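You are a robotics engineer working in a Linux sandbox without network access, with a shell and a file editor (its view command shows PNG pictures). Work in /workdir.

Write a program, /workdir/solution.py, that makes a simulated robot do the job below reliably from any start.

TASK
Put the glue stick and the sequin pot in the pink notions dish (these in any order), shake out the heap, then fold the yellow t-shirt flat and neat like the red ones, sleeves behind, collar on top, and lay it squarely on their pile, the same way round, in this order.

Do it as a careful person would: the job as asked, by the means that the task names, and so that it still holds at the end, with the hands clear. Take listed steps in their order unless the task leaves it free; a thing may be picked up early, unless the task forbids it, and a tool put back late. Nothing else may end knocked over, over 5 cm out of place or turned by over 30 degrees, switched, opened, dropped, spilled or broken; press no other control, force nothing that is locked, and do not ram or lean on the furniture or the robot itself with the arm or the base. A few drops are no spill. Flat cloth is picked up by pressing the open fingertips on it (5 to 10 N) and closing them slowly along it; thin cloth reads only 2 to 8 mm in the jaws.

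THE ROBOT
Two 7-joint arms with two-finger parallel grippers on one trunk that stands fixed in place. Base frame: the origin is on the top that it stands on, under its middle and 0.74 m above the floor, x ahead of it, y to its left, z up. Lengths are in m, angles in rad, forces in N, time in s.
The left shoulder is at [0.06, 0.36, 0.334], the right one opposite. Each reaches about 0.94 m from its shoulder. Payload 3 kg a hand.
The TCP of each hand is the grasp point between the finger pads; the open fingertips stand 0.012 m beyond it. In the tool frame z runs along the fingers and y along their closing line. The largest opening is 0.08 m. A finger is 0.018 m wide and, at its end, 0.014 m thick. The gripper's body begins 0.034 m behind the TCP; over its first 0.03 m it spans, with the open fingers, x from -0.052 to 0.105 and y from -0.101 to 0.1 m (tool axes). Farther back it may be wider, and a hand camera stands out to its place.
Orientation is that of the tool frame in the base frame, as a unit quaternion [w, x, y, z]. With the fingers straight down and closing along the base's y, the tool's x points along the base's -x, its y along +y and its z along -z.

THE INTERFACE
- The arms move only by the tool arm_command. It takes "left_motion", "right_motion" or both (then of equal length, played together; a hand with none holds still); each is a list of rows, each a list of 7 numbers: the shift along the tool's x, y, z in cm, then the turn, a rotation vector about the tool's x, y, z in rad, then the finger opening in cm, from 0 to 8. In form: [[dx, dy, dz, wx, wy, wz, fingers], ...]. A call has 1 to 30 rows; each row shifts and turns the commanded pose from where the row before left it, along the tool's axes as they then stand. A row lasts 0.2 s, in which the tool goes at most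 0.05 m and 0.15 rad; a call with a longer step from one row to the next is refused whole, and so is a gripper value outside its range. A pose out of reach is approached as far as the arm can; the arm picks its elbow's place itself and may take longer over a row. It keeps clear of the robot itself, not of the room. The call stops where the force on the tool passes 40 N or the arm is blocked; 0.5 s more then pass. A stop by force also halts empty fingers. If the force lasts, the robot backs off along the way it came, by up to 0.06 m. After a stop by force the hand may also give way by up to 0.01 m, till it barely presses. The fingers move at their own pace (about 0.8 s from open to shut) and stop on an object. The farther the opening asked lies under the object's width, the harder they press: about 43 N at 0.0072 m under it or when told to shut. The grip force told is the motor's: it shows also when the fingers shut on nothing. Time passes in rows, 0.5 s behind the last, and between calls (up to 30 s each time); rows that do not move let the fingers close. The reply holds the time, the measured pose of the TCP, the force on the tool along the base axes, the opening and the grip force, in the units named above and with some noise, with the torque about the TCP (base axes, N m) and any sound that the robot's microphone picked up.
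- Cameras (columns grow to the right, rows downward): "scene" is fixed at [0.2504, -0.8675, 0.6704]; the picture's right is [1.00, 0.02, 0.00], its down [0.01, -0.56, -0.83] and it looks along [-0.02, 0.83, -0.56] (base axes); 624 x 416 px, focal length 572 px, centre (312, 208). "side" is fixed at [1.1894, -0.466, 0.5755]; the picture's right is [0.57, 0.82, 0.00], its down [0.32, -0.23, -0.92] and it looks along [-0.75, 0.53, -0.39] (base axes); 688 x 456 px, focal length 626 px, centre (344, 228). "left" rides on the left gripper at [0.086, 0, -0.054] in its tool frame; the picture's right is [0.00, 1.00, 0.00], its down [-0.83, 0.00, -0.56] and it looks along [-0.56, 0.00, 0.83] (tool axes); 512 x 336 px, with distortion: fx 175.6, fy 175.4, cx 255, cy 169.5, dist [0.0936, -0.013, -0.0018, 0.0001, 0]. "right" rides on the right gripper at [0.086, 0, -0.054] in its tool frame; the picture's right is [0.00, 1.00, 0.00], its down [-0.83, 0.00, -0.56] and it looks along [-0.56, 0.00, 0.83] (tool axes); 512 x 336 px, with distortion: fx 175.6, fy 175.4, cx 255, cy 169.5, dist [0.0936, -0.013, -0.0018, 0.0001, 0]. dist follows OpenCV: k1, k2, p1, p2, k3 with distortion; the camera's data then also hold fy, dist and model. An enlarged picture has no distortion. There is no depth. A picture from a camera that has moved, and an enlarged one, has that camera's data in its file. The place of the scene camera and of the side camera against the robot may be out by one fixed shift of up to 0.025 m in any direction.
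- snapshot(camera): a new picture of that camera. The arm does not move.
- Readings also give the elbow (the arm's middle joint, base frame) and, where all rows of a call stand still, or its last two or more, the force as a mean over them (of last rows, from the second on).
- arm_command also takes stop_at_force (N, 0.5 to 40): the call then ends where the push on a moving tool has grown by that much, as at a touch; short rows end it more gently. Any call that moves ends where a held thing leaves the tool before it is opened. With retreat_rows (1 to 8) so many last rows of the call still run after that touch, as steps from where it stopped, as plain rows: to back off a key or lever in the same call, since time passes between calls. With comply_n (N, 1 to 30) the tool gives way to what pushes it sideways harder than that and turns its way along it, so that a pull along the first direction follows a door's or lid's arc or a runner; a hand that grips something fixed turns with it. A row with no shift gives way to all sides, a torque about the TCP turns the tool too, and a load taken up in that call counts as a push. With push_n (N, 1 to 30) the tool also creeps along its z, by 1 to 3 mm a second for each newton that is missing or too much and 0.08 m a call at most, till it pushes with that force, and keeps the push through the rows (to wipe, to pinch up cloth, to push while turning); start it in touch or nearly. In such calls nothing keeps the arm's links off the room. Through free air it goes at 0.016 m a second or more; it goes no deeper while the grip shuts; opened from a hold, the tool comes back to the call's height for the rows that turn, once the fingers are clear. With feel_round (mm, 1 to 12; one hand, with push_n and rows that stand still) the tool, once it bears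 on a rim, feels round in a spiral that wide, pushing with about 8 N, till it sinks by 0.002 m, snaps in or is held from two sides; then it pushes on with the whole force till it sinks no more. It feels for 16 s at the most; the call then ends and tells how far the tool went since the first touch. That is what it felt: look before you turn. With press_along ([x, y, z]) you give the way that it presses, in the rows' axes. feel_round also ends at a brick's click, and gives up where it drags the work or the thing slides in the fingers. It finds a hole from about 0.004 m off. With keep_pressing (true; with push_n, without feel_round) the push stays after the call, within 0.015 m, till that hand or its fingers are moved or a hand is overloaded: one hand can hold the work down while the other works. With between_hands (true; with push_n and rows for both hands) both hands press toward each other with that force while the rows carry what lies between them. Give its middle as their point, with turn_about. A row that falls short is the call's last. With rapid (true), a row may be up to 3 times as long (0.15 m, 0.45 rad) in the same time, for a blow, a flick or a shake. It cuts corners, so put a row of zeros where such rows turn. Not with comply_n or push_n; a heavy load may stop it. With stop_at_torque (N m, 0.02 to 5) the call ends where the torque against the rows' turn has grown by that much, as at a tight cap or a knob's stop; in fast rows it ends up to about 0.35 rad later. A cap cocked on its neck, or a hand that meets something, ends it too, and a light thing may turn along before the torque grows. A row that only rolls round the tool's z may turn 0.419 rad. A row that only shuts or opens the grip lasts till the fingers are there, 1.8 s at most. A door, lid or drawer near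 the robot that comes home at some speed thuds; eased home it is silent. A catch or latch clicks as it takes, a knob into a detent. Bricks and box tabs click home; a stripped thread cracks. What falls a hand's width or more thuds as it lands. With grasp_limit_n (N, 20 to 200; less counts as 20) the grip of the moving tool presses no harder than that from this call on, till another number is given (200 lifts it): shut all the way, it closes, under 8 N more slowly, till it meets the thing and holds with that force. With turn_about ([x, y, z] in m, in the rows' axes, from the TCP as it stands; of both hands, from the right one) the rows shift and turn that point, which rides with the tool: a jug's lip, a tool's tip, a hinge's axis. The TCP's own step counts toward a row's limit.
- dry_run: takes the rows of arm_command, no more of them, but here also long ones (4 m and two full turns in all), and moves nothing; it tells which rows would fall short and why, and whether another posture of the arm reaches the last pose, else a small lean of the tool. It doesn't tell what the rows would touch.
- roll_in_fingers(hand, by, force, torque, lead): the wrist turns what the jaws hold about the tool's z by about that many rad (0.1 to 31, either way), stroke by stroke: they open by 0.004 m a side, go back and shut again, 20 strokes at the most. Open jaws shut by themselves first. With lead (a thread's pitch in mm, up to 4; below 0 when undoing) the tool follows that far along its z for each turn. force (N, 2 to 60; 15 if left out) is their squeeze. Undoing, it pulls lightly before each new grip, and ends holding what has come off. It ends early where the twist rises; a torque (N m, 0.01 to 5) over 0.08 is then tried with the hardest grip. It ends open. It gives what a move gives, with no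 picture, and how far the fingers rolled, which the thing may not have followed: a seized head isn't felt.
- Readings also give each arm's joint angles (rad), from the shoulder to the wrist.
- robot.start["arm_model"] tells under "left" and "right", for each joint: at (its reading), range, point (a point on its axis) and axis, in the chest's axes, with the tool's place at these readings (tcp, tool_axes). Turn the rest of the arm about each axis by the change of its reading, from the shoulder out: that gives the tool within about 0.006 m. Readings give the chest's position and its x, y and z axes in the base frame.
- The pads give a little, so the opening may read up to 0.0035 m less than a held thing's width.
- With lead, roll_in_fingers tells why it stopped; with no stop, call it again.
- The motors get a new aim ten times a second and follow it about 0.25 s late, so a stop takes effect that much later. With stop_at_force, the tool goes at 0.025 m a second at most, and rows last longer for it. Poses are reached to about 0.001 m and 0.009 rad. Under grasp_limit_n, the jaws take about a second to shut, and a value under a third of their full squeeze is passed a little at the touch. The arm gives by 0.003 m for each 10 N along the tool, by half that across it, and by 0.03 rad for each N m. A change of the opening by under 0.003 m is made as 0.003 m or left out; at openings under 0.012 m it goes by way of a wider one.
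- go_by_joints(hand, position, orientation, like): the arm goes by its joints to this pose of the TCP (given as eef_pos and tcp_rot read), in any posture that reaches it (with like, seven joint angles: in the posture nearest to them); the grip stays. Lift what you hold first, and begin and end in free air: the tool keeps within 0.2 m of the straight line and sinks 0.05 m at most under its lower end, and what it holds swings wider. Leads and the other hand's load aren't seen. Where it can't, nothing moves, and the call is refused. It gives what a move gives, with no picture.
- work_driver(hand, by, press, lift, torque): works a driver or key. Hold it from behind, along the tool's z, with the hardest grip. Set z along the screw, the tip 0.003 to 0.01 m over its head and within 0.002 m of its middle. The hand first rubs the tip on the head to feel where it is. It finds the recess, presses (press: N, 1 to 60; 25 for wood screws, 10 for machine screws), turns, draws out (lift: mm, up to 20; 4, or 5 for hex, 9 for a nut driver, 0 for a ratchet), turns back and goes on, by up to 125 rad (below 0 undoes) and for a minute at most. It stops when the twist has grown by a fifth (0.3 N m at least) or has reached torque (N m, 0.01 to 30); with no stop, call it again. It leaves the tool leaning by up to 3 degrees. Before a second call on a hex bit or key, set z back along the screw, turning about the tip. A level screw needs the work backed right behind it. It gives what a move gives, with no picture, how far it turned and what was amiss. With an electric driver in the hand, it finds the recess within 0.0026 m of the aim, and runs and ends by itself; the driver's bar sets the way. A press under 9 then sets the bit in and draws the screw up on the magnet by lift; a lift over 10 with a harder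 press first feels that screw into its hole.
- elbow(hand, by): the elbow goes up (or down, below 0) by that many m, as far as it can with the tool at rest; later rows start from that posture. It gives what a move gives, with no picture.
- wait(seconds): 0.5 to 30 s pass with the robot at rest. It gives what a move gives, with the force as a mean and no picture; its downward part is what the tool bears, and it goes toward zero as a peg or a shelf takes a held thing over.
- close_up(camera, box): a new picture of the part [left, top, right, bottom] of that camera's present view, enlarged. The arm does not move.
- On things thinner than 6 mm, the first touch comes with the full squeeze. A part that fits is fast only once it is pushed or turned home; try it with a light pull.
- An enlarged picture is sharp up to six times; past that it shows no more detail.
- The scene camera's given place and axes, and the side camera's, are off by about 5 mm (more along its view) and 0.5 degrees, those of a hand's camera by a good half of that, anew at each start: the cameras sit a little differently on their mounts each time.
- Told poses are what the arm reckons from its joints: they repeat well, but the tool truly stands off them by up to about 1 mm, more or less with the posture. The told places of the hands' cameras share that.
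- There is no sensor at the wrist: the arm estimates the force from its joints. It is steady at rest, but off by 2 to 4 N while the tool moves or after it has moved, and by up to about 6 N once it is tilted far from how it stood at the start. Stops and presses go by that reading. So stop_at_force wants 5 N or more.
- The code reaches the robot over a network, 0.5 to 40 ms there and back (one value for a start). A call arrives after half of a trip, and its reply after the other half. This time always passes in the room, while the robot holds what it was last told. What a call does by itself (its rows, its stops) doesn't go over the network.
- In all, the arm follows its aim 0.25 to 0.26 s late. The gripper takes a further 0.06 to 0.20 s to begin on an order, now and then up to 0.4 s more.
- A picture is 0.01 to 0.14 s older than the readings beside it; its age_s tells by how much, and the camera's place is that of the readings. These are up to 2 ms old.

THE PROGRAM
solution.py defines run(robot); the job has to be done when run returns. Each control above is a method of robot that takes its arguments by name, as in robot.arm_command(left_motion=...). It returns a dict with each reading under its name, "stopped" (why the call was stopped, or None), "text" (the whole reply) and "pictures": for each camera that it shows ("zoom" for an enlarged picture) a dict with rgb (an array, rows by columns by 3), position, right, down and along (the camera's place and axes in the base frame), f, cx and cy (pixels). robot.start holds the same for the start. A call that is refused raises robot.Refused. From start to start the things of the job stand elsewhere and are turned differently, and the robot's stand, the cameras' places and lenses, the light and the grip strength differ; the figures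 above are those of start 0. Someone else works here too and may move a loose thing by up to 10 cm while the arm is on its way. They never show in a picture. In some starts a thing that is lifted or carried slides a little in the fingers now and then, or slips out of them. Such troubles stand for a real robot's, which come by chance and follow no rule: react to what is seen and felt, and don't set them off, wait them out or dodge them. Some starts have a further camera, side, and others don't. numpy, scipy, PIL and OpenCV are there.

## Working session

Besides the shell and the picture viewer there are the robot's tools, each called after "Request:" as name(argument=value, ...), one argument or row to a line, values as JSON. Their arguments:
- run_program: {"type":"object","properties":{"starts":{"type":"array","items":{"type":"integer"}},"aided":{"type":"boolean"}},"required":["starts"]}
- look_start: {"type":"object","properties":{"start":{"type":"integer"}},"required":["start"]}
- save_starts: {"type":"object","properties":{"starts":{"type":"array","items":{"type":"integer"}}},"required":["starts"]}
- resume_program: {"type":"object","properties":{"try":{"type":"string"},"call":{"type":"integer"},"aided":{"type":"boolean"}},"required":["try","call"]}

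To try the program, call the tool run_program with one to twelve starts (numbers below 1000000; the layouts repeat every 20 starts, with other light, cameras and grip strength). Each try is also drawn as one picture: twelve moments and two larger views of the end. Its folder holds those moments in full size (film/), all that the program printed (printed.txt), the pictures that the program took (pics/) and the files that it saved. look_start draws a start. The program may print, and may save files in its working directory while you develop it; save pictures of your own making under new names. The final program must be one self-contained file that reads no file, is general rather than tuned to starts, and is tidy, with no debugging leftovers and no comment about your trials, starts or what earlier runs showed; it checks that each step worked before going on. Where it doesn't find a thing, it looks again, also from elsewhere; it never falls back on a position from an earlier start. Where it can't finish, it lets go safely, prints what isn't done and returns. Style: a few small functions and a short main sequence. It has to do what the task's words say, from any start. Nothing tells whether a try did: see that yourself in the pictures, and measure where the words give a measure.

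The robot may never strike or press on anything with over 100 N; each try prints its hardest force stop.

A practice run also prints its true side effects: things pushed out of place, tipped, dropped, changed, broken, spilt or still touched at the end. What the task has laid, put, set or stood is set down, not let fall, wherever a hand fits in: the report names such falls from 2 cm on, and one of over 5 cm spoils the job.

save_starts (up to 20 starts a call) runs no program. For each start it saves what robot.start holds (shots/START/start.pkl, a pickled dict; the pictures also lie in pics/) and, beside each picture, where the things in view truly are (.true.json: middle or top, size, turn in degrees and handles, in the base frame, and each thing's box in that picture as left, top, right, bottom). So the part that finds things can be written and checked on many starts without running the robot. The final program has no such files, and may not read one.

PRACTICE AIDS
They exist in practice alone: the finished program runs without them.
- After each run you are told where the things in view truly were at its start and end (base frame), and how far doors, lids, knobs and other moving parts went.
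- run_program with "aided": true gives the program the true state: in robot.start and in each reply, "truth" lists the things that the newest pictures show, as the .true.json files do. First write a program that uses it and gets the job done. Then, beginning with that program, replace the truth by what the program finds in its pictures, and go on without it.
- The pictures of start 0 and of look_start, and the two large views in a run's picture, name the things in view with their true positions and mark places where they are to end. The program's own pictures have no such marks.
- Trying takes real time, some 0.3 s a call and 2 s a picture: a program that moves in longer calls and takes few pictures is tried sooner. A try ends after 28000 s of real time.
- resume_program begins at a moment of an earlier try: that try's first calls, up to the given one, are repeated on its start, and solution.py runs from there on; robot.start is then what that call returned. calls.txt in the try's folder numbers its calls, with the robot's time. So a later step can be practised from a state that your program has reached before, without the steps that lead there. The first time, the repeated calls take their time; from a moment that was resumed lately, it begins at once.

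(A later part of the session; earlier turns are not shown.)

```bash
cd /workdir && sed -n 700,1100p dev/main.py; cat dev/hooks.py
```

```text
        if pose is None:
            return None
        yaw, tilt = pose
        if hand == LEFT and np.linalg.norm(tilt) < splay:
            tilt = heading(yaw) * splay
        poses[hand] = (spot, yaw, tilt)
    return poses


def shake(bot, hands):
    up, down = vec(0, 0, 0.02), vec(0, 0, -0.1)
    ways = {hand: [(bot.place(hand) + offset,) for offset in (down, down, up, up) * 2] for hand in hands}
    bot.move(ways, step=0.14, rest=2, rapid=True)


def inside_tip(points, tip, depth):
    """A spot to pinch inside a tip of the cloth, and the way from the tip into the cloth."""
    inward = unit(points[dist(points, tip) < 0.05].mean(0) - tip)
    return tip + depth * inward, inward


def hang_by_one(bot, site, spot, inward, raised=False):
    """Lifts the shirt by one spot, shakes it and trails it out across the site."""
    if not pinch_left(bot, spot, normal(inward), 4, raised):
        return False
    middle = site.at(0, 0.22)
    bot.move({LEFT: [bot.raised(LEFT, 0.4 if raised else 0.1), (vec(middle, 0.58), azimuth(LEFT, middle) - 0.6)]})
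    shake(bot, [LEFT])
    path = [(-0.2, 0.54), (0.25, 0.06), (0.29, 0.022)]
    held = trail(bot, {LEFT: [(vec(site.at(left, 0.2), z),) for left, z in path]}, 0.045)
    bot.let_go([LEFT], 5)
    return held


def hang_by_two(bot, site, spots, drop, opening):
    """Lifts the shirt by two spots, draws it taut, shakes it and trails it toward the robot; it hangs `drop` deep."""
    poses = two_hand_poses(spots)
    if poses is None or not pinch(bot, poses, opening):
        return False
    half, middle = dist(*spots.values()) / 2, site.at(0.02, 0.22)
    lift = {hand: (vec(spot, 0.1), yaw, tilt) for hand, (spot, yaw, tilt) in poses.items()}
    bot.move(together(lift, pair(middle, site.left, max(half - 0.01, 0.14), drop + 0.1)))
    if drop < SHIRT_LENGTH and bot.holds_cloth(HANDS):
        taut = not bot.move(together(pair(middle, site.left, 0.27, drop + 0.1)), stop_at_force=6)
        half = dist(bot.place(LEFT), bot.place(RIGHT)) / 2 - 0.012 * taut
        bot.move(together(pair(middle, site.left, half, drop + 0.1)))
        shake(bot, HANDS)
    aside, end = max(0, half - 0.18), 0.015 if drop == SHIRT_LENGTH else 0.04
    path = [(end + drop + 0.015, drop + 0.04), (end + drop + 0.015, drop), (end + 0.065, 0.05), (end, 0.02)]
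    held = trail(bot, together(*[pair(site.at(aside, up), site.left, half + 0.002, z) for up, z in path]), 0.035)
    bot.let_go(HANDS, 2.5, -0.025 * site.up)
    return held


def hem_spots(site, shirt, points):
    """Pinch spots in the hem's corners, for each hand the one on its side."""
    spots = {}
    for hand in HANDS:
        outward = shirt.left * np.sign(shirt.left @ site.left) * SIDE[hand]
        corner = farthest(points[shirt.local(points)[1] < 0.15], outward - shirt.up)
        spots[hand] = corner + 0.006 * shirt.up - 0.013 * outward
    return spots


def widest_tips(site, points, after_pair):
    """The next two tips to hang it by: its two ends, or what trails farthest and the held end farther from that."""
    near = points[site.local(points)[1] < 0.11] if after_pair else []
    ends = [farthest(near if len(near) else points, side * site.left) for side in (1, -1)]
    if after_pair:
        trailing = farthest(points, site.up)
        ends[int(dist(ends[0], trailing) > dist(ends[1], trailing))] = trailing
    return dict(zip(HANDS, ends))


def next_hold(bot, site, cloth, shirt, last, barred):
    """How to lift the shirt next, by its hem, by two tips or by one, and where; a barred hold has led nowhere.

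    The left hand has to get the wearer's left side. A print that shows while the collar is far tells that it has not.
    """
    points = cloth.points
    usable = points[(np.abs(dist(points, SHOULDER[LEFT]) - 0.53) < 0.3) & on_free_table(bot, points, 0.01)]
    if not len(usable):
        raise Unfinished("the t-shirt lies out of reach")
    if barred == "one":
        return "one", {LEFT: usable[np.argmin(dist(usable, points.mean(0)))]}
    if cloth.print_area > 0.0006 and (shirt.up @ site.up > 0 if shirt else last == "two"):
        return "one", {LEFT: farthest(usable, -site.left)}
    if shirt and barred != "hem":
        return "hem", hem_spots(site, shirt, points)
    if last not in ("one", "two"):
        return "one", {LEFT: usable[np.argmax(dist(usable, points.mean(0)))]}
    tips = widest_tips(site, points, last == "two")
    if not barred and dist(*tips.values()) > 0.36 and two_hand_poses(tips):
        return "two", tips
    return "one", {LEFT: farthest(usable, -site.left if last == "one" else site.up)}


def take_off_pile(bot, site, points):
    """Lifts cloth that has come to lie on the pile and trails it out on the site; tells whether there was any."""
    on_pile = points[off_pile_by(bot.pile, points) < -0.02]
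    if len(on_pile) < 0.03 * len(points):
        return False
    spot = on_pile[np.argmin(dist(on_pile, bot.pile.at(-0.055, 0.07)))]
    hang_by_one(bot, site, *inside_tip(on_pile, spot, 0.005), raised=True)
    return True


def lift_again(bot, site, points, hold, tips, depth):
    """Lifts the shirt by the hold that was chosen, that deep inside the tips; tells whether it held."""
    inside = {hand: inside_tip(points, tip, depth) for hand, tip in tips.items()}
    if hold == "one":
        return hang_by_one(bot, site, *inside[LEFT])
    if hold == "two":
        return hang_by_two(bot, site, {hand: inside[hand][0] for hand in HANDS}, 0.33, 4)
    return hang_by_two(bot, site, tips, SHIRT_LENGTH, 3)


def draw_out_sleeve(bot, shirt, points, side):
    spot = sleeve_tip(shirt, points, side) - 0.01 * side * shirt.left - 0.018 * shirt.up
    if pinch_left(bot, spot, shirt.up, 3):
        goal = shirt.at(side * 0.224, 0.32)
        bot.move({LEFT: [(vec(spot, 0.03),), (vec(goal, 0.03),), (vec(goal, 0.02),)]}, step=0.02)
        bot.let_go([LEFT], 3)


def spread(bot, site):
    """Shakes the shirt out till it lies flat and face down on the site; gives its frame and its points."""
    last, tried, drawn, misses = None, [], [], 0
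    for _ in range(MOST_LIFTS):
        cloth = find_shirt(bot, site.at(0, 0.22))
        shirt = find_hem(cloth.points)
        if take_off_pile(bot, site, cloth.points):
            last = "one"
        elif shirt and last == "hem" and cloth.print_area < 0.0006 and lies_flat(shirt, cloth.points):
            curled = [side for side in (1, -1) if shoulder_drop(shirt, cloth.points, side) > 0.06 and drawn.count(side) < 2]
            if not curled:
                return shirt, cloth.points
            draw_out_sleeve(bot, shirt, cloth.points, curled[0])
            drawn.append(curled[0])
        else:
            barred = tried[-1] if len(tried) > 2 and len(set(tried[-3:])) == 1 else None
            hold, tips = next_hold(bot, site, cloth, shirt, last, barred)
            held = lift_again(bot, site, cloth.points, hold, tips, 0.022 + 0.012 * (misses % 4))
            last, misses = (hold, 0) if held else (last, misses + 1)
            tried, drawn = tried + [hold], []
    raise Unfinished("the t-shirt could not be spread flat")


# ---------------------------------------------------------------- folding

def fold_over(bot, spot, goal, inward, height):
    """Pinches an edge, turns it over in a low arc and lays it at the goal."""
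    if not pinch_left(bot, spot, inward, 3):
        return False
    way = []
    for share in np.linspace(0, 1, 7)[1:]:
        p = vec(spot + (goal - spot) * (1 - np.cos(np.pi * share)) / 2, 0.014 * (1 + share) + height * np.sin(np.pi * share))
        way.append((p, None, tilt_at(LEFT, p) - 0.3 * share * inward))
    bot.move({LEFT: way}, step=0.035)
    bot.grip([LEFT], 2)
    bot.shift([LEFT], vec(0.015 * inward, 0.02), vec(0.015 * inward, 0.1))
    return True


def fold_side(bot, shirt, points, side):
    """Folds in what lies out on one side, first at the hem and then at the sleeve; gives the shirt's points."""
    inward, tip = -side * shirt.left, shirt.local(sleeve_tip(shirt, points, side))
    for _ in range(5):
        left, up = shirt.local(points)
        out = side * left > FOLD_HALF + 0.028
        if np.any(out & (up < 0.08)):
            k = np.argmax(np.where(up < 0.12, side * left - 0.6 * np.abs(up - 0.025), -1))
            goal = shirt.at(side * (2 * FOLD_HALF + 0.014) - left[k], up[k])
            fold_over(bot, points[k] + 0.008 * inward, goal, inward, 0.045)
        elif np.any(out & (up > 0.2)):
            edge = sleeve_tip(shirt, points, side)
            tip_left, tip_up = tip or shirt.local(edge)
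            goal = shirt.at(side * (2 * FOLD_HALF + 0.004) - tip_left, np.clip(tip_up, 0.32, 0.36) - 0.007)
            if fold_over(bot, edge + 0.01 * inward - 0.012 * shirt.up, goal, inward, 0.07):
                tip = None
        else:
            break
        points = find_shirt(bot, shirt.at(0, 0.22)).points
    return points


def is_strip(shirt, points):
    """Whether both sides are folded in along straight lines, as wide apart as the pile is wide."""
    right, left = edges(shirt, points, np.arange(0.03, 0.38, 0.02))
    width = left - right
    return bool(np.all(width < 0.215) and np.all(width[:8] > 0.125) and np.all(width[8:] > 0.155))


def strip_frame(shirt, points):
    """The frame along the middle of the folded strip."""
    heights = np.arange(0.03, 0.38, 0.02)
    middles = edges(shirt, points, heights).mean(0)
    slope, offset = np.polyfit(heights, middles, 1)
    return Frame(shirt.at(offset, 0), shirt.up + slope * shirt.left)


def shoulder_spots(strip, points):
    """Spots just inside the strip's upper corners, low enough for the pinch to take the folded sleeves too."""
    right, left = np.nanmean(edges(strip, points, [0.35, 0.365, 0.38]), axis=1)
    half = min((left - right) / 2, min(left, -right) + 0.004) - 0.018
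    across, up = strip.local(points)
    top = np.mean([up[np.abs(across - side * half) < 0.006].max() for side in (1, -1)])
    return {hand: strip.at(SIDE[hand] * half, top - 0.024) for hand in HANDS}


def draw_nearer(bot, shirt, points, by):
    """Swings the strip's upper end round its hem toward the right hand."""
    edge = shirt.at(edges(shirt, points, [0.33])[0, 0] + 0.012, 0.33)
    if pinch_left(bot, edge, shirt.left, 4):
        bot.shift([LEFT], vec(0, 0, 0.012), vec(-by * (shirt.left + 0.33 * shirt.up), 0.012), step=0.02)
        bot.let_go([LEFT], 5, -0.015 * shirt.left)


def take_by_shoulders(bot, shirt, points):
    """Pinches both shoulders; gives the strip's frame, or None if they are not to be had."""
    for _ in range(5):
        shirt = strip_frame(shirt, points)
        spots = shoulder_spots(shirt, points)
        poses = two_hand_poses(spots, SPLAY)
        if poses is None:
            draw_nearer(bot, shirt, points, np.clip(dist(spots[RIGHT], SHOULDER[RIGHT]) - 0.81, 0.03, 0.07))
        elif pinch(bot, poses, 5):
            return shirt
        points = find_shirt(bot, shirt.at(0, 0.22)).points
        box = box_around(points)[0]
        up = box.up * np.sign(box.up @ shirt.up)
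        shirt = Frame(box.origin + up * ((points - box.origin) @ up).min(), up)
        if not is_strip(shirt, points):
            break
    return None


def lay_on_pile(bot, site, shirt, pile):
    """Lifts the strip, lays its hem half on the pile and turns the chest half over on it; tells if it got there."""
    def over_pile(up, z, roll=0.0, wider=0.0):
        points = pair(pile.at(-0.003, up), -pile.left, half + wider, PILE_TOP + z, SPLAY)
        room = {hand: np.clip(10 * (dist(points[hand][0][:2], SHOULDER[hand]) - 0.26), 0, 1) for hand in HANDS}
        return {hand: (p, yaw, tilt - room[hand] * roll * pile.up) for hand, (p, yaw, tilt) in points.items()}

    half, start = dist(bot.place(LEFT), bot.place(RIGHT)) / 2 + 0.004, (bot.place(LEFT) + bot.place(RIGHT))[:2] / 2
    lift = [pair(start - back * shirt.up, shirt.left, half, z, SPLAY) for back, z in ((0.03, 0.12), (0.14, 0.3), (0.2, 0.51))]
    bot.move(together(*lift, over_pile(0.091, 0.47)), step=0.035, rest=5)
    if not bot.holds_cloth(HANDS):
        trail(bot, together(*[pair(site.at(0, up), site.left, half, z, SPLAY) for up, z in ((0.38, 0.5), (0.1, 0.03))]), 0.04)
        bot.let_go(HANDS, 5)
        return False
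    path = [(0.091, 0.44), (0.017, 0.39), (-0.166, 0.2), (-0.08, 0.17, 0.1), (0.006, 0.12, 0.2), (0.061, 0.065, 0.3)]
    trail(bot, together(*[over_pile(*point) for point in path]), 0.03)
    bot.grip(HANDS, 4)
    bot.move(together(over_pile(0.081, 0.065, 0.25)), step=0.02)
    bot.move(together(over_pile(0.081, 0.078, 0.05), over_pile(0.075, 0.15), over_pile(-0.03, 0.26, wider=0.06)))
    return True


def pat_down(bot, pile):
    """Presses the folded shirt flat with the open fingertips, from its fold to its shoulders."""
    for up in (-0.092, 0.02, 0.095):
        for left in (0.03, -0.03):
            spot = pile.at(left, up)
            pose = grasp_pose(LEFT, vec(spot, PILE_TOP + 0.02), angle(pile.up))
            if pose and press_on(bot, {LEFT: (spot, *pose)}, 8, raised=True):
                bot.shift([LEFT], vec(0, 0, 0.07))


def unevenness(edge, heights):
    """How far the most outward part of an edge stands off the most inward, measured from the edge's own line."""
    return np.ptp(edge - np.polyval(np.polyfit(heights, np.nan_to_num(edge), 1), heights))


def lies_neatly(bot, pile, slack=0.0):
    """Whether the shirt covers the pile edge to edge, its sides straight, its whole print on top, away from the collar."""
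    view, z = bot.look(pile.origin, z=0.4, lead=0.066), PILE_TOP + 0.012
    cloth = see_shirt(view, pile, z)
    ground = view.white(pile.grid(0.08, 0.085) - 0.025 * pile.up, z)
    if cloth is None or len(ground) * GRID ** 2 < 0.0045:
        return False
    extents = np.array([(part.max(), -part.min()) for part in pile.local(cloth.points)])
    heights = np.arange(-0.08, 0.085, 0.005)
    sides = np.abs(edges(pile, cloth.points, heights))
    collar = upper_edge(pile, cloth.points, np.arange(-0.06, 0.07, 0.02))
    bare = [red for red in view.blobs("red", PILE_TOP, 0.001) if off_pile_by(pile, red.mean(0)) < 0.03]
    faults = [np.abs(extents - PILE_HALF[:, None]) - 0.02, np.abs(extents.sum(1) - 2 * PILE_HALF) - 0.02,
              0.072 - sides, 0.088 - collar, *[unevenness(side, heights) - 0.015 for side in sides],
              *[off_pile_by(pile, red) - 0.02 for red in bare]]
    return all(np.all(fault < slack) for fault in faults)


def fold_onto_pile(bot):
    """Spreads, folds and lays the shirt, and begins again where the outcome is not neat."""
    bot.pile = find_from_above(bot, see_pile, "pile of red t-shirts")
    for _ in range(MOST_FOLDS):
        site = choose_site(bot.mat, bot.pile)
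        shirt, points = spread(bot, site)
        for side in (-1, 1, -1):
            points = fold_side(bot, shirt, points, side)
        if not is_strip(shirt, points):
            continue
        bot.pile = pile = find_from_above(bot, see_pile, "pile of red t-shirts", bot.pile.origin)
        shirt = take_by_shoulders(bot, shirt, points)
        if shirt and lay_on_pile(bot, site, shirt, pile) and lies_neatly(bot, pile, slack=0.008):
            pat_down(bot, pile)
            if lies_neatly(bot, pile):
                return
    raise Unfinished("the t-shirt does not lie neatly folded on the pile")


def let_go_safely(bot):
    """Sets down what the hands still hold and lifts them clear."""
    holding = [hand for hand in HANDS if bot.opening[hand] == 0]
    if holding:
        bot.shift(holding, vec(0, 0, 0.025 - min(bot.place(hand)[2] for hand in holding)), stop_at_force=7)
        bot.let_go(holding, 7)


def run(robot):
    bot = Bot(robot)
    to_do = ["sequin pot in the dish", "glue stick in the dish", "t-shirt shaken out, folded and on the pile"]
    try:
        bot.mat = find_mat(bot)
        for notion in (POT, GLUE):
            put_in_dish(bot, notion)
            to_do.pop(0)
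        fold_onto_pile(bot)
    except (Unfinished, robot.Refused) as trouble:
        print("Not done: %s (%s)" % ("; ".join(to_do), trouble))
        let_go_safely(bot)


# ======== development hooks
import sys, time, pickle, os
_n = [0]; _spy_pic = []
class _Spy:
    def __init__(s, r):
        s.r = r; s.start = r.start; s.Refused = r.Refused; s.truth = None; s.n = 0
        if 'time' not in s.start: s.start = dict(r.wait(seconds=0.5))
    def __getattr__(s, name):
        def f(**kw):
            r = getattr(s.r, name)(**kw); s.n += 1
            if r.get('pictures'): s.truth = r.get('truth'); s.pic = list(r['pictures'].values())[0]
            if name in ('arm_command', 'go_by_joints'):
                hs = [h for h in HANDS if h + '_motion' in kw or kw.get('hand') == h]
                print('   #%d n%d t%.0f' % (s.n, len(kw.get(hs[0] + '_motion', [])), r['time']), *['%s %s g%.1f F%s q%s' % (h[0], np.round(r[h + '_eef_pos'], 3).tolist(), r[h + '_finger_gap'] * 1000, np.round(r[h + '_wrist_force']).astype(int).tolist(), np.round(r[h + '_joint angles'], 1).tolist()) for h in hs])
                for l in r['text'].split('\n'):
                    if not l.startswith(('time', 'left_', 'right_', 'chest', 'left joints', 'right joints', 'stops so')): print('  ! #%d' % s.n, l[:170])
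            return r
        return f
def _fmt(x):
    if isinstance(x, Frame): return 'F(%.3f,%.3f,%.0f)' % (*x.origin, np.degrees(angle(x.up)))
    if isinstance(x, np.ndarray): return str(np.round(x, 3).tolist()) if x.size < 20 else 'pts'
    if isinstance(x, dict): return '{' + ' '.join(_fmt(v) for v in x.values()) + '}'
    if isinstance(x, Notion): return x.name
    if isinstance(x, (tuple, list)): return '(' + ' '.join(map(_fmt, x)) + ')'
    if isinstance(x, (Bot, View)) or callable(x): return ''
    if isinstance(x, float): return '%.3f' % x
    return str(x)
def _trace(name, pre=False):
    f = globals()[name]
    def g(*a, **k):
        if pre: print('>', name, 'at #%d' % _spy.n, _fmt([x for x in a if not isinstance(x, Frame)]))
        r = f(*a, **k); print('<', name, _fmt(r)); return r
    globals()[name] = g
def _top(view, c, half=0.36, res=0.002, z=0.005):
    n = int(2 * half / res); X, Y = np.meshgrid(c[0] + half - res * np.arange(n), c[1] + half - res * np.arange(n), indexing='ij')
    r = ((X - view.foot[0]) / view.cell(z) + view.SIZE / 2).astype(np.float32); cc = ((Y - view.foot[1]) / view.cell(z) + view.SIZE / 2).astype(np.float32)
    im = np.ascontiguousarray(np.clip(cv2.remap(view.rgb, cc, r, cv2.INTER_LINEAR) * 255, 0, 255).astype(np.uint8)[:, :, ::-1])
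    return im, lambda p: (int((c[1] + half - p[1]) / res), int((c[0] + half - p[0]) / res))
_last = {}
def _hook():
    for n in ('put_in_dish', 'hang_by_one', 'hang_by_two', 'fold_over', 'draw_nearer', 'draw_out_sleeve', 'take_by_shoulders', 'lay_on_pile'): _trace(n, True)
    for n in ('find_mat', 'find_from_above', 'locate', 'take', 'choose_site', 'find_hem', 'lies_flat', 'is_strip', 'lies_neatly') + tuple(globals().get('_MORE', ())): _trace(n)
    see = see_shirt
    def see2(view, *a):
        r = see(view, *a)
        if r is not None:
            _n[0] += 1; im, px = _top(view, box_around(r.points)[0].origin, 0.32)
            y = [t for t in (_spy.truth or []) if t['name'].startswith('yellow')]
            if y:
                for k, q in enumerate(y[0]['own_corners'] + [y[0]['neck']]): cv2.putText(im, 'ABCDN'[k], px(q), 0, 0.5, (255, 0, 255), 1)
                cv2.putText(im, '%s top %s' % (y[0]['lies_open'], y[0]['top_z']), (5, im.shape[0] - 8), 0, 0.6, (255, 255, 255), 1)
            _last.update(im=im, px=px, name='top_%02d.png' % _n[0]); cv2.imwrite(_last['name'], im)
            pickle.dump((r.points.astype(np.float32), r.print_area, y), open('pts_%02d.pkl' % _n[0], 'wb'))
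            print('look %d at #%d print %.4f' % (_n[0], _spy.n, r.print_area))
        return r
    globals()['see_shirt'] = see2
    po = press_on
    def po2(bot, poses, *a, **k):
        r = po(bot, poses, *a, **k); print('  pressed', *['%s lean %.2f dz %.1f F %.0f' % (h[0], np.linalg.norm(p[2]), 1000 * (bot.place(h)[2] - touch_height(p[2])), bot.now[h + '_wrist_force'][2]) for h, p in poses.items()]); return r
    globals()['press_on'] = po2
    pin = pinch
    def pin2(bot, poses, *a, **k):
        r = pin(bot, poses, *a, **k); print('  pinch', r, [round(bot.gap(h) * 1000, 1) for h in poses])
        if _last:
            for h, p in poses.items(): cv2.circle(_last['im'], _last['px'](p[0]), 5, ((255, 255, 0) if h == LEFT else (0, 0, 255)), 2 if r else 1)
            cv2.imwrite(_last['name'], _last['im'])
        return r
    globals()['pinch'] = pin2
def _final(robot, tag='end', zs=(0, 0.1)):
    for cam in ('side', 'scene'):
        try:
            w = robot.snapshot(camera=cam)['pictures'][cam]; c = _last.get('pile')
            if c is None: return
            d = np.array([[*(c + heading(t) * 0.17), z] for t in np.arange(0, 6.3, 0.5) for z in zs]) - w['position']
            u = d @ w['right'] / (d @ w['along']) * w['f'] + w['cx']; v = d @ w['down'] / (d @ w['along']) * w['f'] + w['cy']; H, W = w['rgb'].shape[:2]
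            p = robot.close_up(camera=cam, box=[int(max(0, u.min())), int(max(0, v.min())), int(min(W - 1, u.max())), int(min(H - 1, v.max()))])['pictures']['zoom']
            cv2.imwrite('%s_%s.png' % (tag, cam), p['rgb'][:, :, ::-1])
        except Exception as e: print('no final', cam, e)
_run = globals().get('_experiment', run)
def run(robot):
    global _spy
    sys.stdout = open('log.txt', 'w', buffering=1); _spy = _Spy(robot); _hook()
    sp = see_pile
    def sp2(view):
        r = sp(view)
        if r: _last['pile'] = r.origin
        return r
    globals()['see_pile'] = sp2
    sn = Bot.snap
    def sn2(s): _last['view'] = sn(s); _spy_pic[:] = _spy.pic, _spy.truth; return _last['view']
    Bot.snap = sn2
    mv = Bot.move
    def mv2(s, ways, **k):
        r = mv(s, ways, **k)
        if k.get('rest') == 5 and globals().get('_HANG'): _final(_spy, 'hang', (0.05, 0.52))
        return r
    Bot.move = mv2
    ln = lies_neatly
    def ln2(bot, pile, **k):
        r = ln(bot, pile, **k); _last['k'] = _last.get('k', 0) + 1; tag = 'end%d' % _last['k']
        cv2.imwrite(tag + '_a.png', _top(_last['view'], pile.origin, 0.19, 0.0012, 0.054)[0]); _final(_spy, tag)
        pickle.dump((_spy_pic[0], bot.gains, pile.origin, pile.up, _spy_pic[1], r), open(tag + '.pkl', 'wb'))
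        return r
    globals()['lies_neatly'] = globals()['_AFTER'](ln2) if '_AFTER' in globals() else ln2
    _run(_spy)
    print('END', [t for t in (_spy.truth or []) if t['name'].startswith('yellow')])
```

Request:
run_program(
  starts=[300,301,304,307,310,312,313,316,303,306,317,318],
)

```text
start 300: the program ran to its end; ended at 450 s after 274 calls; force stops 0; side effects: none; picture: runs/037_start300/film.png
truly, at the start (base frame, m): glue stick middle [0.455, -0.005, 0.036], turned 21.0 degrees; pink notions dish top [0.163, -0.217, 0.004], turned 44.0 degrees; sequin pot middle [0.714, 0.312, 0.015], turned 46.0 degrees; yellow t-shirt middle [0.571, 0.151, 0.032], its own corners (two of the hem, then the upper outer ends) [[0.63, 0.099, 0.001], [0.573, 0.143, 0.001], [0.606, 0.255, 0.001], [0.556, 0.058, 0.001]], the middle of its top edge [0.528, 0.226, 0.005], 21% lying open; folded red t-shirt middle [0.251, -0.049, 0.031], turned 44.0 degrees; folded red t-shirt middle [0.259, -0.043, 0.01], turned 42.0 degrees; notions dish middle [0.163, -0.217, 0.014], turned 44.0 degrees
truly, at the end (base frame, m): glue stick middle [0.193, -0.226, 0.04], turned -72.0 degrees; pink notions dish top [0.163, -0.217, 0.004], turned 44.0 degrees; sequin pot middle [0.155, -0.188, 0.019], turned -85.0 degrees; yellow t-shirt middle [0.26, -0.052, 0.053], its own corners (two of the hem, then the upper outer ends) [[0.189, -0.024, 0.051], [0.223, 0.001, 0.055], [0.314, 0.041, 0.018], [0.248, -0.019, 0.053]], the middle of its top edge [0.172, 0.029, 0.043], 30% lying open; folded red t-shirt middle [0.252, -0.049, 0.031], turned 44.0 degrees; folded red t-shirt middle [0.259, -0.043, 0.01], turned 42.0 degrees; notions dish middle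 [0.163, -0.217, 0.014], turned 44.0 degrees
truly, parts that move: quilting frame front left post lock turns from 0 (shut) to 80 (open) degrees: -0 at the start, -0 to -0 on the way, -0 at the end

start 301: the program ran to its end; ended at 398 s after 245 calls; force stops 0; side effects: none; picture: runs/037_start301/film.png
truly, at the start (base frame, m): glue stick middle [0.534, 0.017, 0.036], turned 39.0 degrees; pink notions dish top [0.22, -0.214, 0.004], turned 43.0 degrees; sequin pot middle [0.829, 0.309, 0.015], turned 78.0 degrees; yellow t-shirt middle [0.642, 0.151, 0.032], its own corners (two of the hem, then the upper outer ends) [[0.701, 0.099, 0.001], [0.644, 0.143, 0.001], [0.676, 0.255, 0.001], [0.626, 0.058, 0.001]], the middle of its top edge [0.598, 0.226, 0.005], 21% lying open; folded red t-shirt middle [0.334, -0.059, 0.031], turned 40.0 degrees; folded red t-shirt middle [0.345, -0.051, 0.01], turned 37.0 degrees
truly, at the end (base frame, m): glue stick middle [0.25, -0.225, 0.04], turned -62.0 degrees; pink notions dish top [0.22, -0.214, 0.004], turned 43.0 degrees; sequin pot middle [0.215, -0.187, 0.019], turned -55.0 degrees; yellow t-shirt middle [0.331, -0.073, 0.053], its own corners (two of the hem, then the upper outer ends) [[0.226, -0.042, 0.045], [0.289, -0.005, 0.053], [0.329, -0.02, 0.053], [0.356, -0.049, 0.058]], the middle of its top edge [0.271, 0.009, 0.043], 28% lying open; folded red t-shirt middle [0.334, -0.059, 0.031], turned 40.0 degrees; folded red t-shirt middle [0.345, -0.051, 0.01], turned 37.0 degrees; notions dish middle [0.22, -0.214, 0.014], turned 43.0 degrees
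truly, parts that move: quilting frame front left post lock turns from 0 (shut) to 80 (open) degrees: -0 at the start, -0 to -0 on the way, -0 at the end

start 304: the program ran to its end; ended at 477 s after 289 calls; force stops 0; side effects: none; picture: runs/037_start304/film.png
truly, at the start (base frame, m): glue stick middle [0.514, 0.021, 0.036], turned 56.0 degrees; pink notions dish top [0.178, -0.179, 0.004], turned 47.0 degrees; sequin pot middle [0.786, 0.359, 0.015], turned 42.0 degrees; yellow t-shirt middle [0.624, 0.195, 0.032], its own corners (two of the hem, then the upper outer ends) [[0.565, 0.248, 0.001], [0.622, 0.204, 0.001], [0.589, 0.091, 0.001], [0.639, 0.288, 0.001]], the middle of its top edge [0.667, 0.121, 0.005], 21% lying open
truly, at the end (base frame, m): glue stick middle [0.208, -0.19, 0.04], turned -40.0 degrees; pink notions dish top [0.178, -0.179, 0.004], turned 47.0 degrees; sequin pot middle [0.169, -0.152, 0.019], turned -93.0 degrees; yellow t-shirt middle [0.299, 0.004, 0.053], its own corners (two of the hem, then the upper outer ends) [[0.234, 0.055, 0.056], [0.246, 0.096, 0.047], [0.261, 0.02, 0.049], [0.291, 0.066, 0.057]], the middle of its top edge [0.223, 0.075, 0.043], 27% lying open; folded red t-shirt middle [0.295, 0.0, 0.031], turned 51.0 degrees; folded red t-shirt middle [0.297, 0.004, 0.01], turned 49.0 degrees; notions dish middle [0.178, -0.179, 0.014], turned 47.0 degrees
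truly, parts that move: brown carton back bottom flap turns from 90 (shut) to 0 (open) degrees: 0 at the start, 0 to 0 on the way, 0 at the end; brown carton right bottom flap turns from 90 (shut) to 0 (open) degrees: -0 at the start, -0 to -0 on the way, -0 at the end; quilting frame front left post lock turns from 0 (shut) to 80 (open) degrees: -0 at the start, -0 to -0 on the way, -0 at the end

start 307: the program ran to its end; ended at 854 s after 498 calls; force stops 0; side effects: none; picture: runs/037_start307/film.png
truly, at the start (base frame, m): glue stick middle [0.525, 0.003, 0.036], turned 35.0 degrees; pink notions dish top [0.22, -0.215, 0.004], turned 47.0 degrees; sequin pot middle [0.801, 0.304, 0.015], turned 34.0 degrees; yellow t-shirt middle [0.642, 0.151, 0.032], its own corners (two of the hem, then the upper outer ends) [[0.701, 0.099, 0.001], [0.644, 0.143, 0.001], [0.676, 0.255, 0.001], [0.626, 0.058, 0.001]], the middle of its top edge [0.598, 0.226, 0.005], 21% lying open; folded red t-shirt middle [0.346, -0.065, 0.031], turned 57.0 degrees; folded red t-shirt middle [0.346, -0.062, 0.01], turned 55.0 degrees; address label middle [0.442, -0.06, -0.08], turned 45.0 degrees; notions dish middle [0.22, -0.215, 0.014], turned 47.0 degrees; label feeder middle [0.424, -0.042, -0.117], turned 45.0 degrees
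truly, at the end (base frame, m): glue stick middle [0.251, -0.217, 0.04], turned -62.0 degrees; pink notions dish top [0.22, -0.215, 0.004], turned 47.0 degrees; sequin pot middle [0.21, -0.184, 0.019], turned -14.0 degrees; yellow t-shirt middle [0.35, -0.066, 0.054], its own corners (two of the hem, then the upper outer ends) [[0.291, -0.032, 0.051], [0.316, -0.009, 0.048], [0.317, -0.04, 0.054], [0.291, -0.063, 0.051]], the middle of its top edge [0.246, -0.001, 0.035], 29% lying open; folded red t-shirt middle [0.346, -0.065, 0.031], turned 57.0 degrees; folded red t-shirt middle [0.346, -0.062, 0.01], turned 55.0 degrees; notions dish middle [0.22, -0.215, 0.014], turned 47.0 degrees
truly, parts that move: brown carton back wall turns from 90 (shut) to 0 (open) degrees: 178 at the start, 178 to 178 on the way, 178 at the end; brown carton back bottom flap turns from 90 (shut) to 0 (open) degrees: 0 at the start, 0 to 0 on the way, 0 at the end; brown carton right bottom flap turns from 90 (shut) to 0 (open) degrees: -0 at the start, -0 to -0 on the way, -0 at the end; brown carton front bottom flap turns from 90 (shut) to 0 (open) degrees: 0 at the start, 0 to 0 on the way, 0 at the end; brown carton left wall turns from 90 (shut) to 0 (open) degrees: 2 at the start, 2 to 2 on the way, 2 at the end; brown carton left bottom flap turns from 90 (shut) to 0 (open) degrees: 0 at the start, 0 to 0 on the way, 0 at the end

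start 310: the program ran to its end; ended at 452 s after 274 calls; force stops 0; side effects: none; picture: runs/037_start310/film.png
truly, at the start (base frame, m): glue stick middle [0.494, -0.034, 0.036], turned 38.0 degrees; pink notions dish top [0.183, -0.249, 0.004], turned 49.0 degrees; sequin pot middle [0.793, 0.271, 0.015], turned 68.0 degrees; yellow t-shirt middle [0.624, 0.125, 0.032], its own corners (two of the hem, then the upper outer ends) [[0.565, 0.177, 0.001], [0.622, 0.133, 0.001], [0.589, 0.02, 0.001], [0.639, 0.218, 0.001]], the middle of its top edge [0.667, 0.05, 0.005], 21% lying open; quilting frame back left post lock middle [0.624, 1.011, 0.125], turned to -0.0 degrees (shut 0.0, open 80.0); quilting frame left rail knob middle [0.826, 0.894, 0.215], turned to 0.0 degrees (shut 0.0, open 180.0); quilting frame front left post lock middle [0.812, 0.836, 0.125], turned to -0.0 degrees (shut 0.0, open 80.0)
truly, at the end (base frame, m): glue stick middle [0.208, -0.254, 0.04], turned -50.0 degrees; pink notions dish top [0.182, -0.249, 0.004], turned 49.0 degrees; sequin pot middle [0.165, -0.219, 0.019], turned -58.0 degrees; yellow t-shirt middle [0.316, -0.099, 0.052], its own corners (two of the hem, then the upper outer ends) [[0.252, -0.092, 0.055], [0.287, -0.053, 0.05], [0.246, -0.06, 0.042], [0.299, -0.04, 0.063]], the middle of its top edge [0.222, -0.023, 0.029], 31% lying open; folded red t-shirt middle [0.313, -0.1, 0.031], turned 53.0 degrees; folded red t-shirt middle [0.314, -0.096, 0.01], turned 50.0 degrees; notions dish middle [0.182, -0.249, 0.014], turned 49.0 degrees
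truly, parts that move: quilting frame back left post lock turns from 0 (shut) to 80 (open) degrees: -0 at the start, -0 to -0 on the way, -0 at the end; quilting frame left rail knob turns from 0 (shut) to 180 (open) degrees: 0 at the start, 0 to 0 on the way, 0 at the end; quilting frame front left post lock turns from 0 (shut) to 80 (open) degrees: -0 at the start, -0 to -0 on the way, -0 at the end; brown carton back wall turns from 90 (shut) to 0 (open) degrees: 178 at the start, 178 to 178 on the way, 178 at the end; brown carton back bottom flap turns from 90 (shut) to 0 (open) degrees: 0 at the start, 0 to 0 on the way, 0 at the end; brown carton right bottom flap turns from 90 (shut) to 0 (open) degrees: -0 at the start, -0 to -0 on the way, -0 at the end; brown carton left wall turns from 90 (shut) to 0 (open) degrees: 2 at the start, 2 to 2 on the way, 2 at the end; brown carton front bottom flap turns from 90 (shut) to 0 (open) degrees: 0 at the start, 0 to 0 on the way, 0 at the end

start 312: the program ran to its end; ended at 1878 s after 1027 calls; force stops 0; side effects: none; picture: runs/037_start312/film.png
truly, at the start (base frame, m): glue stick middle [0.529, -0.009, 0.036], turned 48.0 degrees; pink notions dish top [0.211, -0.206, 0.004], turned 34.0 degrees; sequin pot middle [0.806, 0.32, 0.015], turned 27.0 degrees; yellow t-shirt middle [0.659, 0.16, 0.032], its own corners (two of the hem, then the upper outer ends) [[0.6, 0.212, 0.001], [0.658, 0.168, 0.001], [0.625, 0.056, 0.001], [0.675, 0.253, 0.001]], the middle of its top edge [0.703, 0.085, 0.005], 21% lying open; quilting frame back left post lock middle [0.659, 1.046, 0.125], turned to -0.0 degrees (shut 0.0, open 80.0); quilting frame left rail knob middle [0.861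, 0.929, 0.215], turned to 0.0 degrees (shut 0.0, open 180.0); quilting frame front left post lock middle [0.848, 0.871, 0.125], turned to -0.0 degrees (shut 0.0, open 80.0); folded red t-shirt middle [0.348, -0.056, 0.031], turned 48.0 degrees; folded red t-shirt middle [0.352, -0.05, 0.01], turned 45.0 degrees
truly, at the end (base frame, m): glue stick middle [0.235, -0.209, 0.04], turned -60.0 degrees; pink notions dish top [0.21, -0.203, 0.004], turned 34.0 degrees; sequin pot middle [0.2, -0.169, 0.019], turned -117.0 degrees; yellow t-shirt middle [0.351, -0.054, 0.052], its own corners (two of the hem, then the upper outer ends) [[0.299, -0.029, 0.053], [0.342, -0.002, 0.05], [0.308, 0.027, 0.043], [0.264, -0.06, 0.052]], the middle of its top edge [0.263, 0.029, 0.031], 33% lying open; folded red t-shirt middle [0.348, -0.056, 0.031], turned 48.0 degrees; folded red t-shirt middle [0.352, -0.05, 0.01], turned 46.0 degrees; notions dish middle [0.21, -0.203, 0.014], turned 34.0 degrees
truly, parts that move: quilting frame back left post lock turns from 0 (shut) to 80 (open) degrees: -0 at the start, -0 to -0 on the way, -0 at the end; quilting frame left rail knob turns from 0 (shut) to 180 (open) degrees: 0 at the start, 0 to 0 on the way, 0 at the end; quilting frame front left post lock turns from 0 (shut) to 80 (open) degrees: -0 at the start, -0 to -0 on the way, -0 at the end

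start 313: the program ran to its end; ended at 458 s after 280 calls; force stops 0; side effects: none; picture: runs/037_start313/film.png
truly, at the start (base frame, m): glue stick middle [0.53, 0.002, 0.036], turned 51.0 degrees; pink notions dish top [0.213, -0.207, 0.004], turned 60.0 degrees; sequin pot middle [0.784, 0.312, 0.015], turned 47.0 degrees; yellow t-shirt middle [0.659, 0.16, 0.032], its own corners (two of the hem, then the upper outer ends) [[0.6, 0.212, 0.001], [0.658, 0.168, 0.001], [0.625, 0.055, 0.001], [0.675, 0.253, 0.001]], the middle of its top edge [0.703, 0.085, 0.005], 21% lying open; folded red t-shirt middle [0.337, -0.028, 0.031], turned 47.0 degrees; folded red t-shirt middle [0.343, -0.022, 0.01], turned 44.0 degrees; label feeder middle [0.424, -0.042, -0.117], turned 45.0 degrees
truly, at the end (base frame, m): glue stick middle [0.244, -0.202, 0.04], turned -32.0 degrees; pink notions dish top [0.213, -0.207, 0.004], turned 60.0 degrees; sequin pot middle [0.196, -0.178, 0.019], turned -69.0 degrees; yellow t-shirt middle [0.34, -0.03, 0.055], its own corners (two of the hem, then the upper outer ends) [[0.281, 0.004, 0.05], [0.314, 0.053, 0.055], [0.356, 0.044, 0.057], [0.288, -0.011, 0.056]], the middle of its top edge [0.258, 0.054, 0.043], 29% lying open; folded red t-shirt middle [0.339, -0.031, 0.031], turned 47.0 degrees; folded red t-shirt middle [0.345, -0.026, 0.01], turned 44.0 degrees; notions dish middle [0.213, -0.207, 0.014], turned 60.0 degrees
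truly, parts that move: brown carton back wall turns from 90 (shut) to 0 (open) degrees: 178 at the start, 178 to 178 on the way, 178 at the end; brown carton back bottom flap turns from 90 (shut) to 0 (open) degrees: 0 at the start, 0 to 0 on the way, 0 at the end; brown carton left wall turns from 90 (shut) to 0 (open) degrees: 2 at the start, 2 to 2 on the way, 2 at the end; brown carton front bottom flap turns from 90 (shut) to 0 (open) degrees: 0 at the start, 0 to 0 on the way, 0 at the end; brown carton left bottom flap turns from 90 (shut) to 0 (open) degrees: 0 at the start, 0 to 0 on the way, 0 at the end; quilting frame front left post lock turns from 0 (shut) to 80 (open) degrees: -0 at the start, -0 to -0 on the way, -0 at the end

start 316: the program ran to its end; ended at 477 s after 290 calls; force stops 0; side effects: none; picture: runs/037_start316/film.png
truly, at the start (base frame, m): glue stick middle [0.549, 0.0, 0.036], turned 28.0 degrees; pink notions dish top [0.212, -0.212, 0.004], turned 45.0 degrees; sequin pot middle [0.809, 0.336, 0.015], turned 55.0 degrees; yellow t-shirt middle [0.659, 0.16, 0.032], its own corners (two of the hem, then the upper outer ends) [[0.6, 0.212, 0.001], [0.658, 0.168, 0.001], [0.625, 0.055, 0.001], [0.675, 0.253, 0.001]], the middle of its top edge [0.703, 0.085, 0.005], 21% lying open; folded red t-shirt middle [0.333, -0.074, 0.031], turned 48.0 degrees; folded red t-shirt middle [0.338, -0.068, 0.01], turned 45.0 degrees; notions dish middle [0.212, -0.212, 0.014], turned 45.0 degrees
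truly, at the end (base frame, m): glue stick middle [0.24, -0.22, 0.017], turned 135.0 degrees; pink notions dish top [0.212, -0.212, 0.004], turned 45.0 degrees; sequin pot middle [0.198, -0.179, 0.019], turned -77.0 degrees; yellow t-shirt middle [0.341, -0.076, 0.054], its own corners (two of the hem, then the upper outer ends) [[0.257, -0.032, 0.044], [0.318, -0.003, 0.049], [0.293, -0.037, 0.047], [0.309, -0.062, 0.051]], the middle of its top edge [0.248, -0.002, 0.043], 30% lying open; folded red t-shirt middle [0.333, -0.074, 0.031], turned 48.0 degrees; folded red t-shirt middle [0.338, -0.068, 0.01], turned 45.0 degrees; notions dish middle [0.212, -0.212, 0.014], turned 45.0 degrees
truly, parts that move: brown carton back wall turns from 90 (shut) to 0 (open) degrees: 178 at the start, 178 to 178 on the way, 178 at the end; brown carton back bottom flap turns from 90 (shut) to 0 (open) degrees: 0 at the start, 0 to 0 on the way, 0 at the end; brown carton right bottom flap turns from 90 (shut) to 0 (open) degrees: -0 at the start, -0 to -0 on the way, -0 at the end; brown carton left wall turns from 90 (shut) to 0 (open) degrees: 2 at the start, 2 to 2 on the way, 2 at the end; brown carton front bottom flap turns from 90 (shut) to 0 (open) degrees: 0 at the start, 0 to 0 on the way, 0 at the end; brown carton left bottom flap turns from 90 (shut) to 0 (open) degrees: 0 at the start, 0 to 0 on the way, 0 at the end; quilting frame front left post lock turns from 0 (shut) to 80 (open) degrees: -0 at the start, -0 to -0 on the way, -0 at the end

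start 303: the program ran to its end; ended at 1033 s after 595 calls; force stops 0; side effects: none; picture: runs/037_start303/film.png
truly, at the start (base frame, m): glue stick middle [0.649, 0.111, 0.036], turned 110.0 degrees; pink notions dish top [0.539, -0.247, 0.004], turned 100.0 degrees; sequin pot middle [0.594, 0.536, 0.015], turned 71.0 degrees; yellow t-shirt middle [0.603, 0.329, 0.032], its own corners (two of the hem, then the upper outer ends) [[0.524, 0.325, 0.001], [0.596, 0.334, 0.001], [0.652, 0.231, 0.001], [0.548, 0.406, 0.001]], the middle of its top edge [0.687, 0.307, 0.005], 21% lying open; folded red t-shirt middle [0.504, -0.045, 0.031], turned 87.0 degrees; folded red t-shirt middle [0.506, -0.033, 0.01], turned 84.0 degrees; notions dish middle [0.539, -0.247, 0.014], turned 100.0 degrees
truly, at the end (base frame, m): glue stick middle [0.563, -0.222, 0.04], turned 54.0 degrees; pink notions dish top [0.539, -0.247, 0.004], turned 100.0 degrees; sequin pot middle [0.512, -0.237, 0.019], turned -26.0 degrees; yellow t-shirt middle [0.516, -0.049, 0.052], its own corners (two of the hem, then the upper outer ends) [[0.43, -0.105, 0.048], [0.443, -0.008, 0.045], [0.477, -0.039, 0.046], [0.494, -0.023, 0.059]], the middle of its top edge [0.393, -0.043, 0.043], 32% lying open; folded red t-shirt middle [0.505, -0.045, 0.031], turned 87.0 degrees; folded red t-shirt middle [0.506, -0.033, 0.01], turned 84.0 degrees; notions dish middle [0.539, -0.247, 0.014], turned 100.0 degrees
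truly, parts that move: quilting frame front left post lock turns from 0 (shut) to 80 (open) degrees: -0 at the start, -0 to -0 on the way, -0 at the end

start 306: the program ran to its end; ended at 390 s after 244 calls; force stops 0; side effects: none; picture: runs/037_start306/film.png
truly, at the start (base frame, m): glue stick middle [0.486, 0.183, 0.036], turned 73.0 degrees; pink notions dish top [0.381, -0.191, 0.004], turned 86.0 degrees; sequin pot middle [0.444, 0.574, 0.015], turned 102.0 degrees; yellow t-shirt middle [0.447, 0.361, 0.032], its own corners (two of the hem, then the upper outer ends) [[0.526, 0.365, 0.001], [0.454, 0.356, 0.001], [0.398, 0.459, 0.001], [0.502, 0.284, 0.001]], the middle of its top edge [0.363, 0.383, 0.005], 21% lying open; folded red t-shirt middle [0.392, 0.014, 0.031], turned 90.0 degrees; folded red t-shirt middle [0.393, 0.023, 0.01], turned 88.0 degrees; notions dish middle [0.381, -0.191, 0.014], turned 86.0 degrees; label feeder middle [0.429, 0.07, -0.117], turned 90.0 degrees; brown carton right bottom flap middle [0.457, -0.125, -0.15], turned to -0.0 degrees (shut 90.0, open 0.0); brown carton back bottom flap middle [0.461, -0.16, -0.144], turned to 0.0 degrees (shut 90.0, open 0.0)
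truly, at the end (base frame, m): glue stick middle [0.408, -0.178, 0.04], turned 3.0 degrees; pink notions dish top [0.381, -0.191, 0.004], turned 86.0 degrees; sequin pot middle [0.354, -0.178, 0.019], turned -20.0 degrees; yellow t-shirt middle [0.39, 0.0, 0.052], its own corners (two of the hem, then the upper outer ends) [[0.324, -0.07, 0.046], [0.338, 0.018, 0.049], [0.344, -0.017, 0.051], [0.354, 0.038, 0.061]], the middle of its top edge [0.273, 0.014, 0.025], 31% lying open; folded red t-shirt middle [0.393, 0.013, 0.031], turned 90.0 degrees; folded red t-shirt middle [0.394, 0.022, 0.01], turned 88.0 degrees; notions dish middle [0.381, -0.191, 0.014], turned 86.0 degrees
truly, parts that move: brown carton right bottom flap turns from 90 (shut) to 0 (open) degrees: -0 at the start, -0 to -0 on the way, -0 at the end; brown carton back bottom flap turns from 90 (shut) to 0 (open) degrees: 0 at the start, 0 to 0 on the way, 0 at the end; brown carton front bottom flap turns from 90 (shut) to 0 (open) degrees: 0 at the start, 0 to 0 on the way, 0 at the end; brown carton left bottom flap turns from 90 (shut) to 0 (open) degrees: 0 at the start, 0 to 0 on the way, 0 at the end; quilting frame front left post lock turns from 0 (shut) to 80 (open) degrees: -0 at the start, -0 to -0 on the way, -0 at the end

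start 317: the program ran to its end; ended at 770 s after 454 calls; force stops 0; side effects: none; picture: runs/037_start317/film.png
truly, at the start (base frame, m): glue stick middle [0.445, 0.002, 0.036], turned 30.0 degrees; pink notions dish top [0.138, -0.207, 0.004], turned 41.0 degrees; sequin pot middle [0.728, 0.305, 0.015], turned 63.0 degrees; yellow t-shirt middle [0.571, 0.151, 0.032], its own corners (two of the hem, then the upper outer ends) [[0.63, 0.099, 0.001], [0.573, 0.143, 0.001], [0.606, 0.256, 0.001], [0.556, 0.058, 0.001]], the middle of its top edge [0.528, 0.226, 0.005], 21% lying open
truly, at the end (base frame, m): glue stick middle [0.16, -0.219, 0.04], turned -67.0 degrees; pink notions dish top [0.138, -0.207, 0.004], turned 41.0 degrees; sequin pot middle [0.126, -0.178, 0.019], turned -71.0 degrees; yellow t-shirt middle [0.266, -0.05, 0.053], its own corners (two of the hem, then the upper outer ends) [[0.215, -0.018, 0.051], [0.248, 0.028, 0.054], [0.226, -0.031, 0.056], [0.256, 0.014, 0.062]], the middle of its top edge [0.18, 0.033, 0.037], 30% lying open; folded red t-shirt middle [0.262, -0.054, 0.031], turned 45.0 degrees; folded red t-shirt middle [0.269, -0.048, 0.01], turned 43.0 degrees; notions dish middle [0.138, -0.207, 0.014], turned 41.0 degrees
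truly, parts that move: quilting frame front left post lock turns from 0 (shut) to 80 (open) degrees: -0 at the start, -0 to -0 on the way, -0 at the end

start 318: the program ran to its end; ended at 875 s after 498 calls; force stops 0; side effects: none; picture: runs/037_start318/film.png
truly, at the start (base frame, m): glue stick middle [0.463, 0.184, 0.036], turned 95.0 degrees; pink notions dish top [0.38, -0.194, 0.004], turned 89.0 degrees; sequin pot middle [0.436, 0.607, 0.015], turned 99.0 degrees; yellow t-shirt middle [0.447, 0.361, 0.032], its own corners (two of the hem, then the upper outer ends) [[0.526, 0.366, 0.001], [0.454, 0.356, 0.001], [0.397, 0.459, 0.001], [0.502, 0.284, 0.001]], the middle of its top edge [0.363, 0.383, 0.005], 21% lying open; folded red t-shirt middle [0.379, 0.004, 0.031], turned 79.0 degrees; folded red t-shirt middle [0.382, 0.016, 0.01], turned 77.0 degrees; notions dish middle [0.38, -0.194, 0.014], turned 89.0 degrees
truly, at the end (base frame, m): glue stick middle [0.407, -0.181, 0.04], turned 28.0 degrees; pink notions dish top [0.38, -0.194, 0.004], turned 89.0 degrees; sequin pot middle [0.353, -0.185, 0.019], turned -24.0 degrees; yellow t-shirt middle [0.387, 0.0, 0.053], its own corners (two of the hem, then the upper outer ends) [[0.305, -0.012, 0.05], [0.322, 0.019, 0.055], [0.367, 0.086, 0.054], [0.341, 0.036, 0.063]], the middle of its top edge [0.277, 0.033, 0.043], 28% lying open; folded red t-shirt middle [0.379, 0.003, 0.031], turned 79.0 degrees; folded red t-shirt middle [0.382, 0.016, 0.01], turned 77.0 degrees; notions dish middle [0.38, -0.194, 0.014], turned 89.0 degrees
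truly, parts that move: quilting frame front left post lock turns from 0 (shut) to 80 (open) degrees: -0 at the start, -0 to -0 on the way, -0 at the end
```

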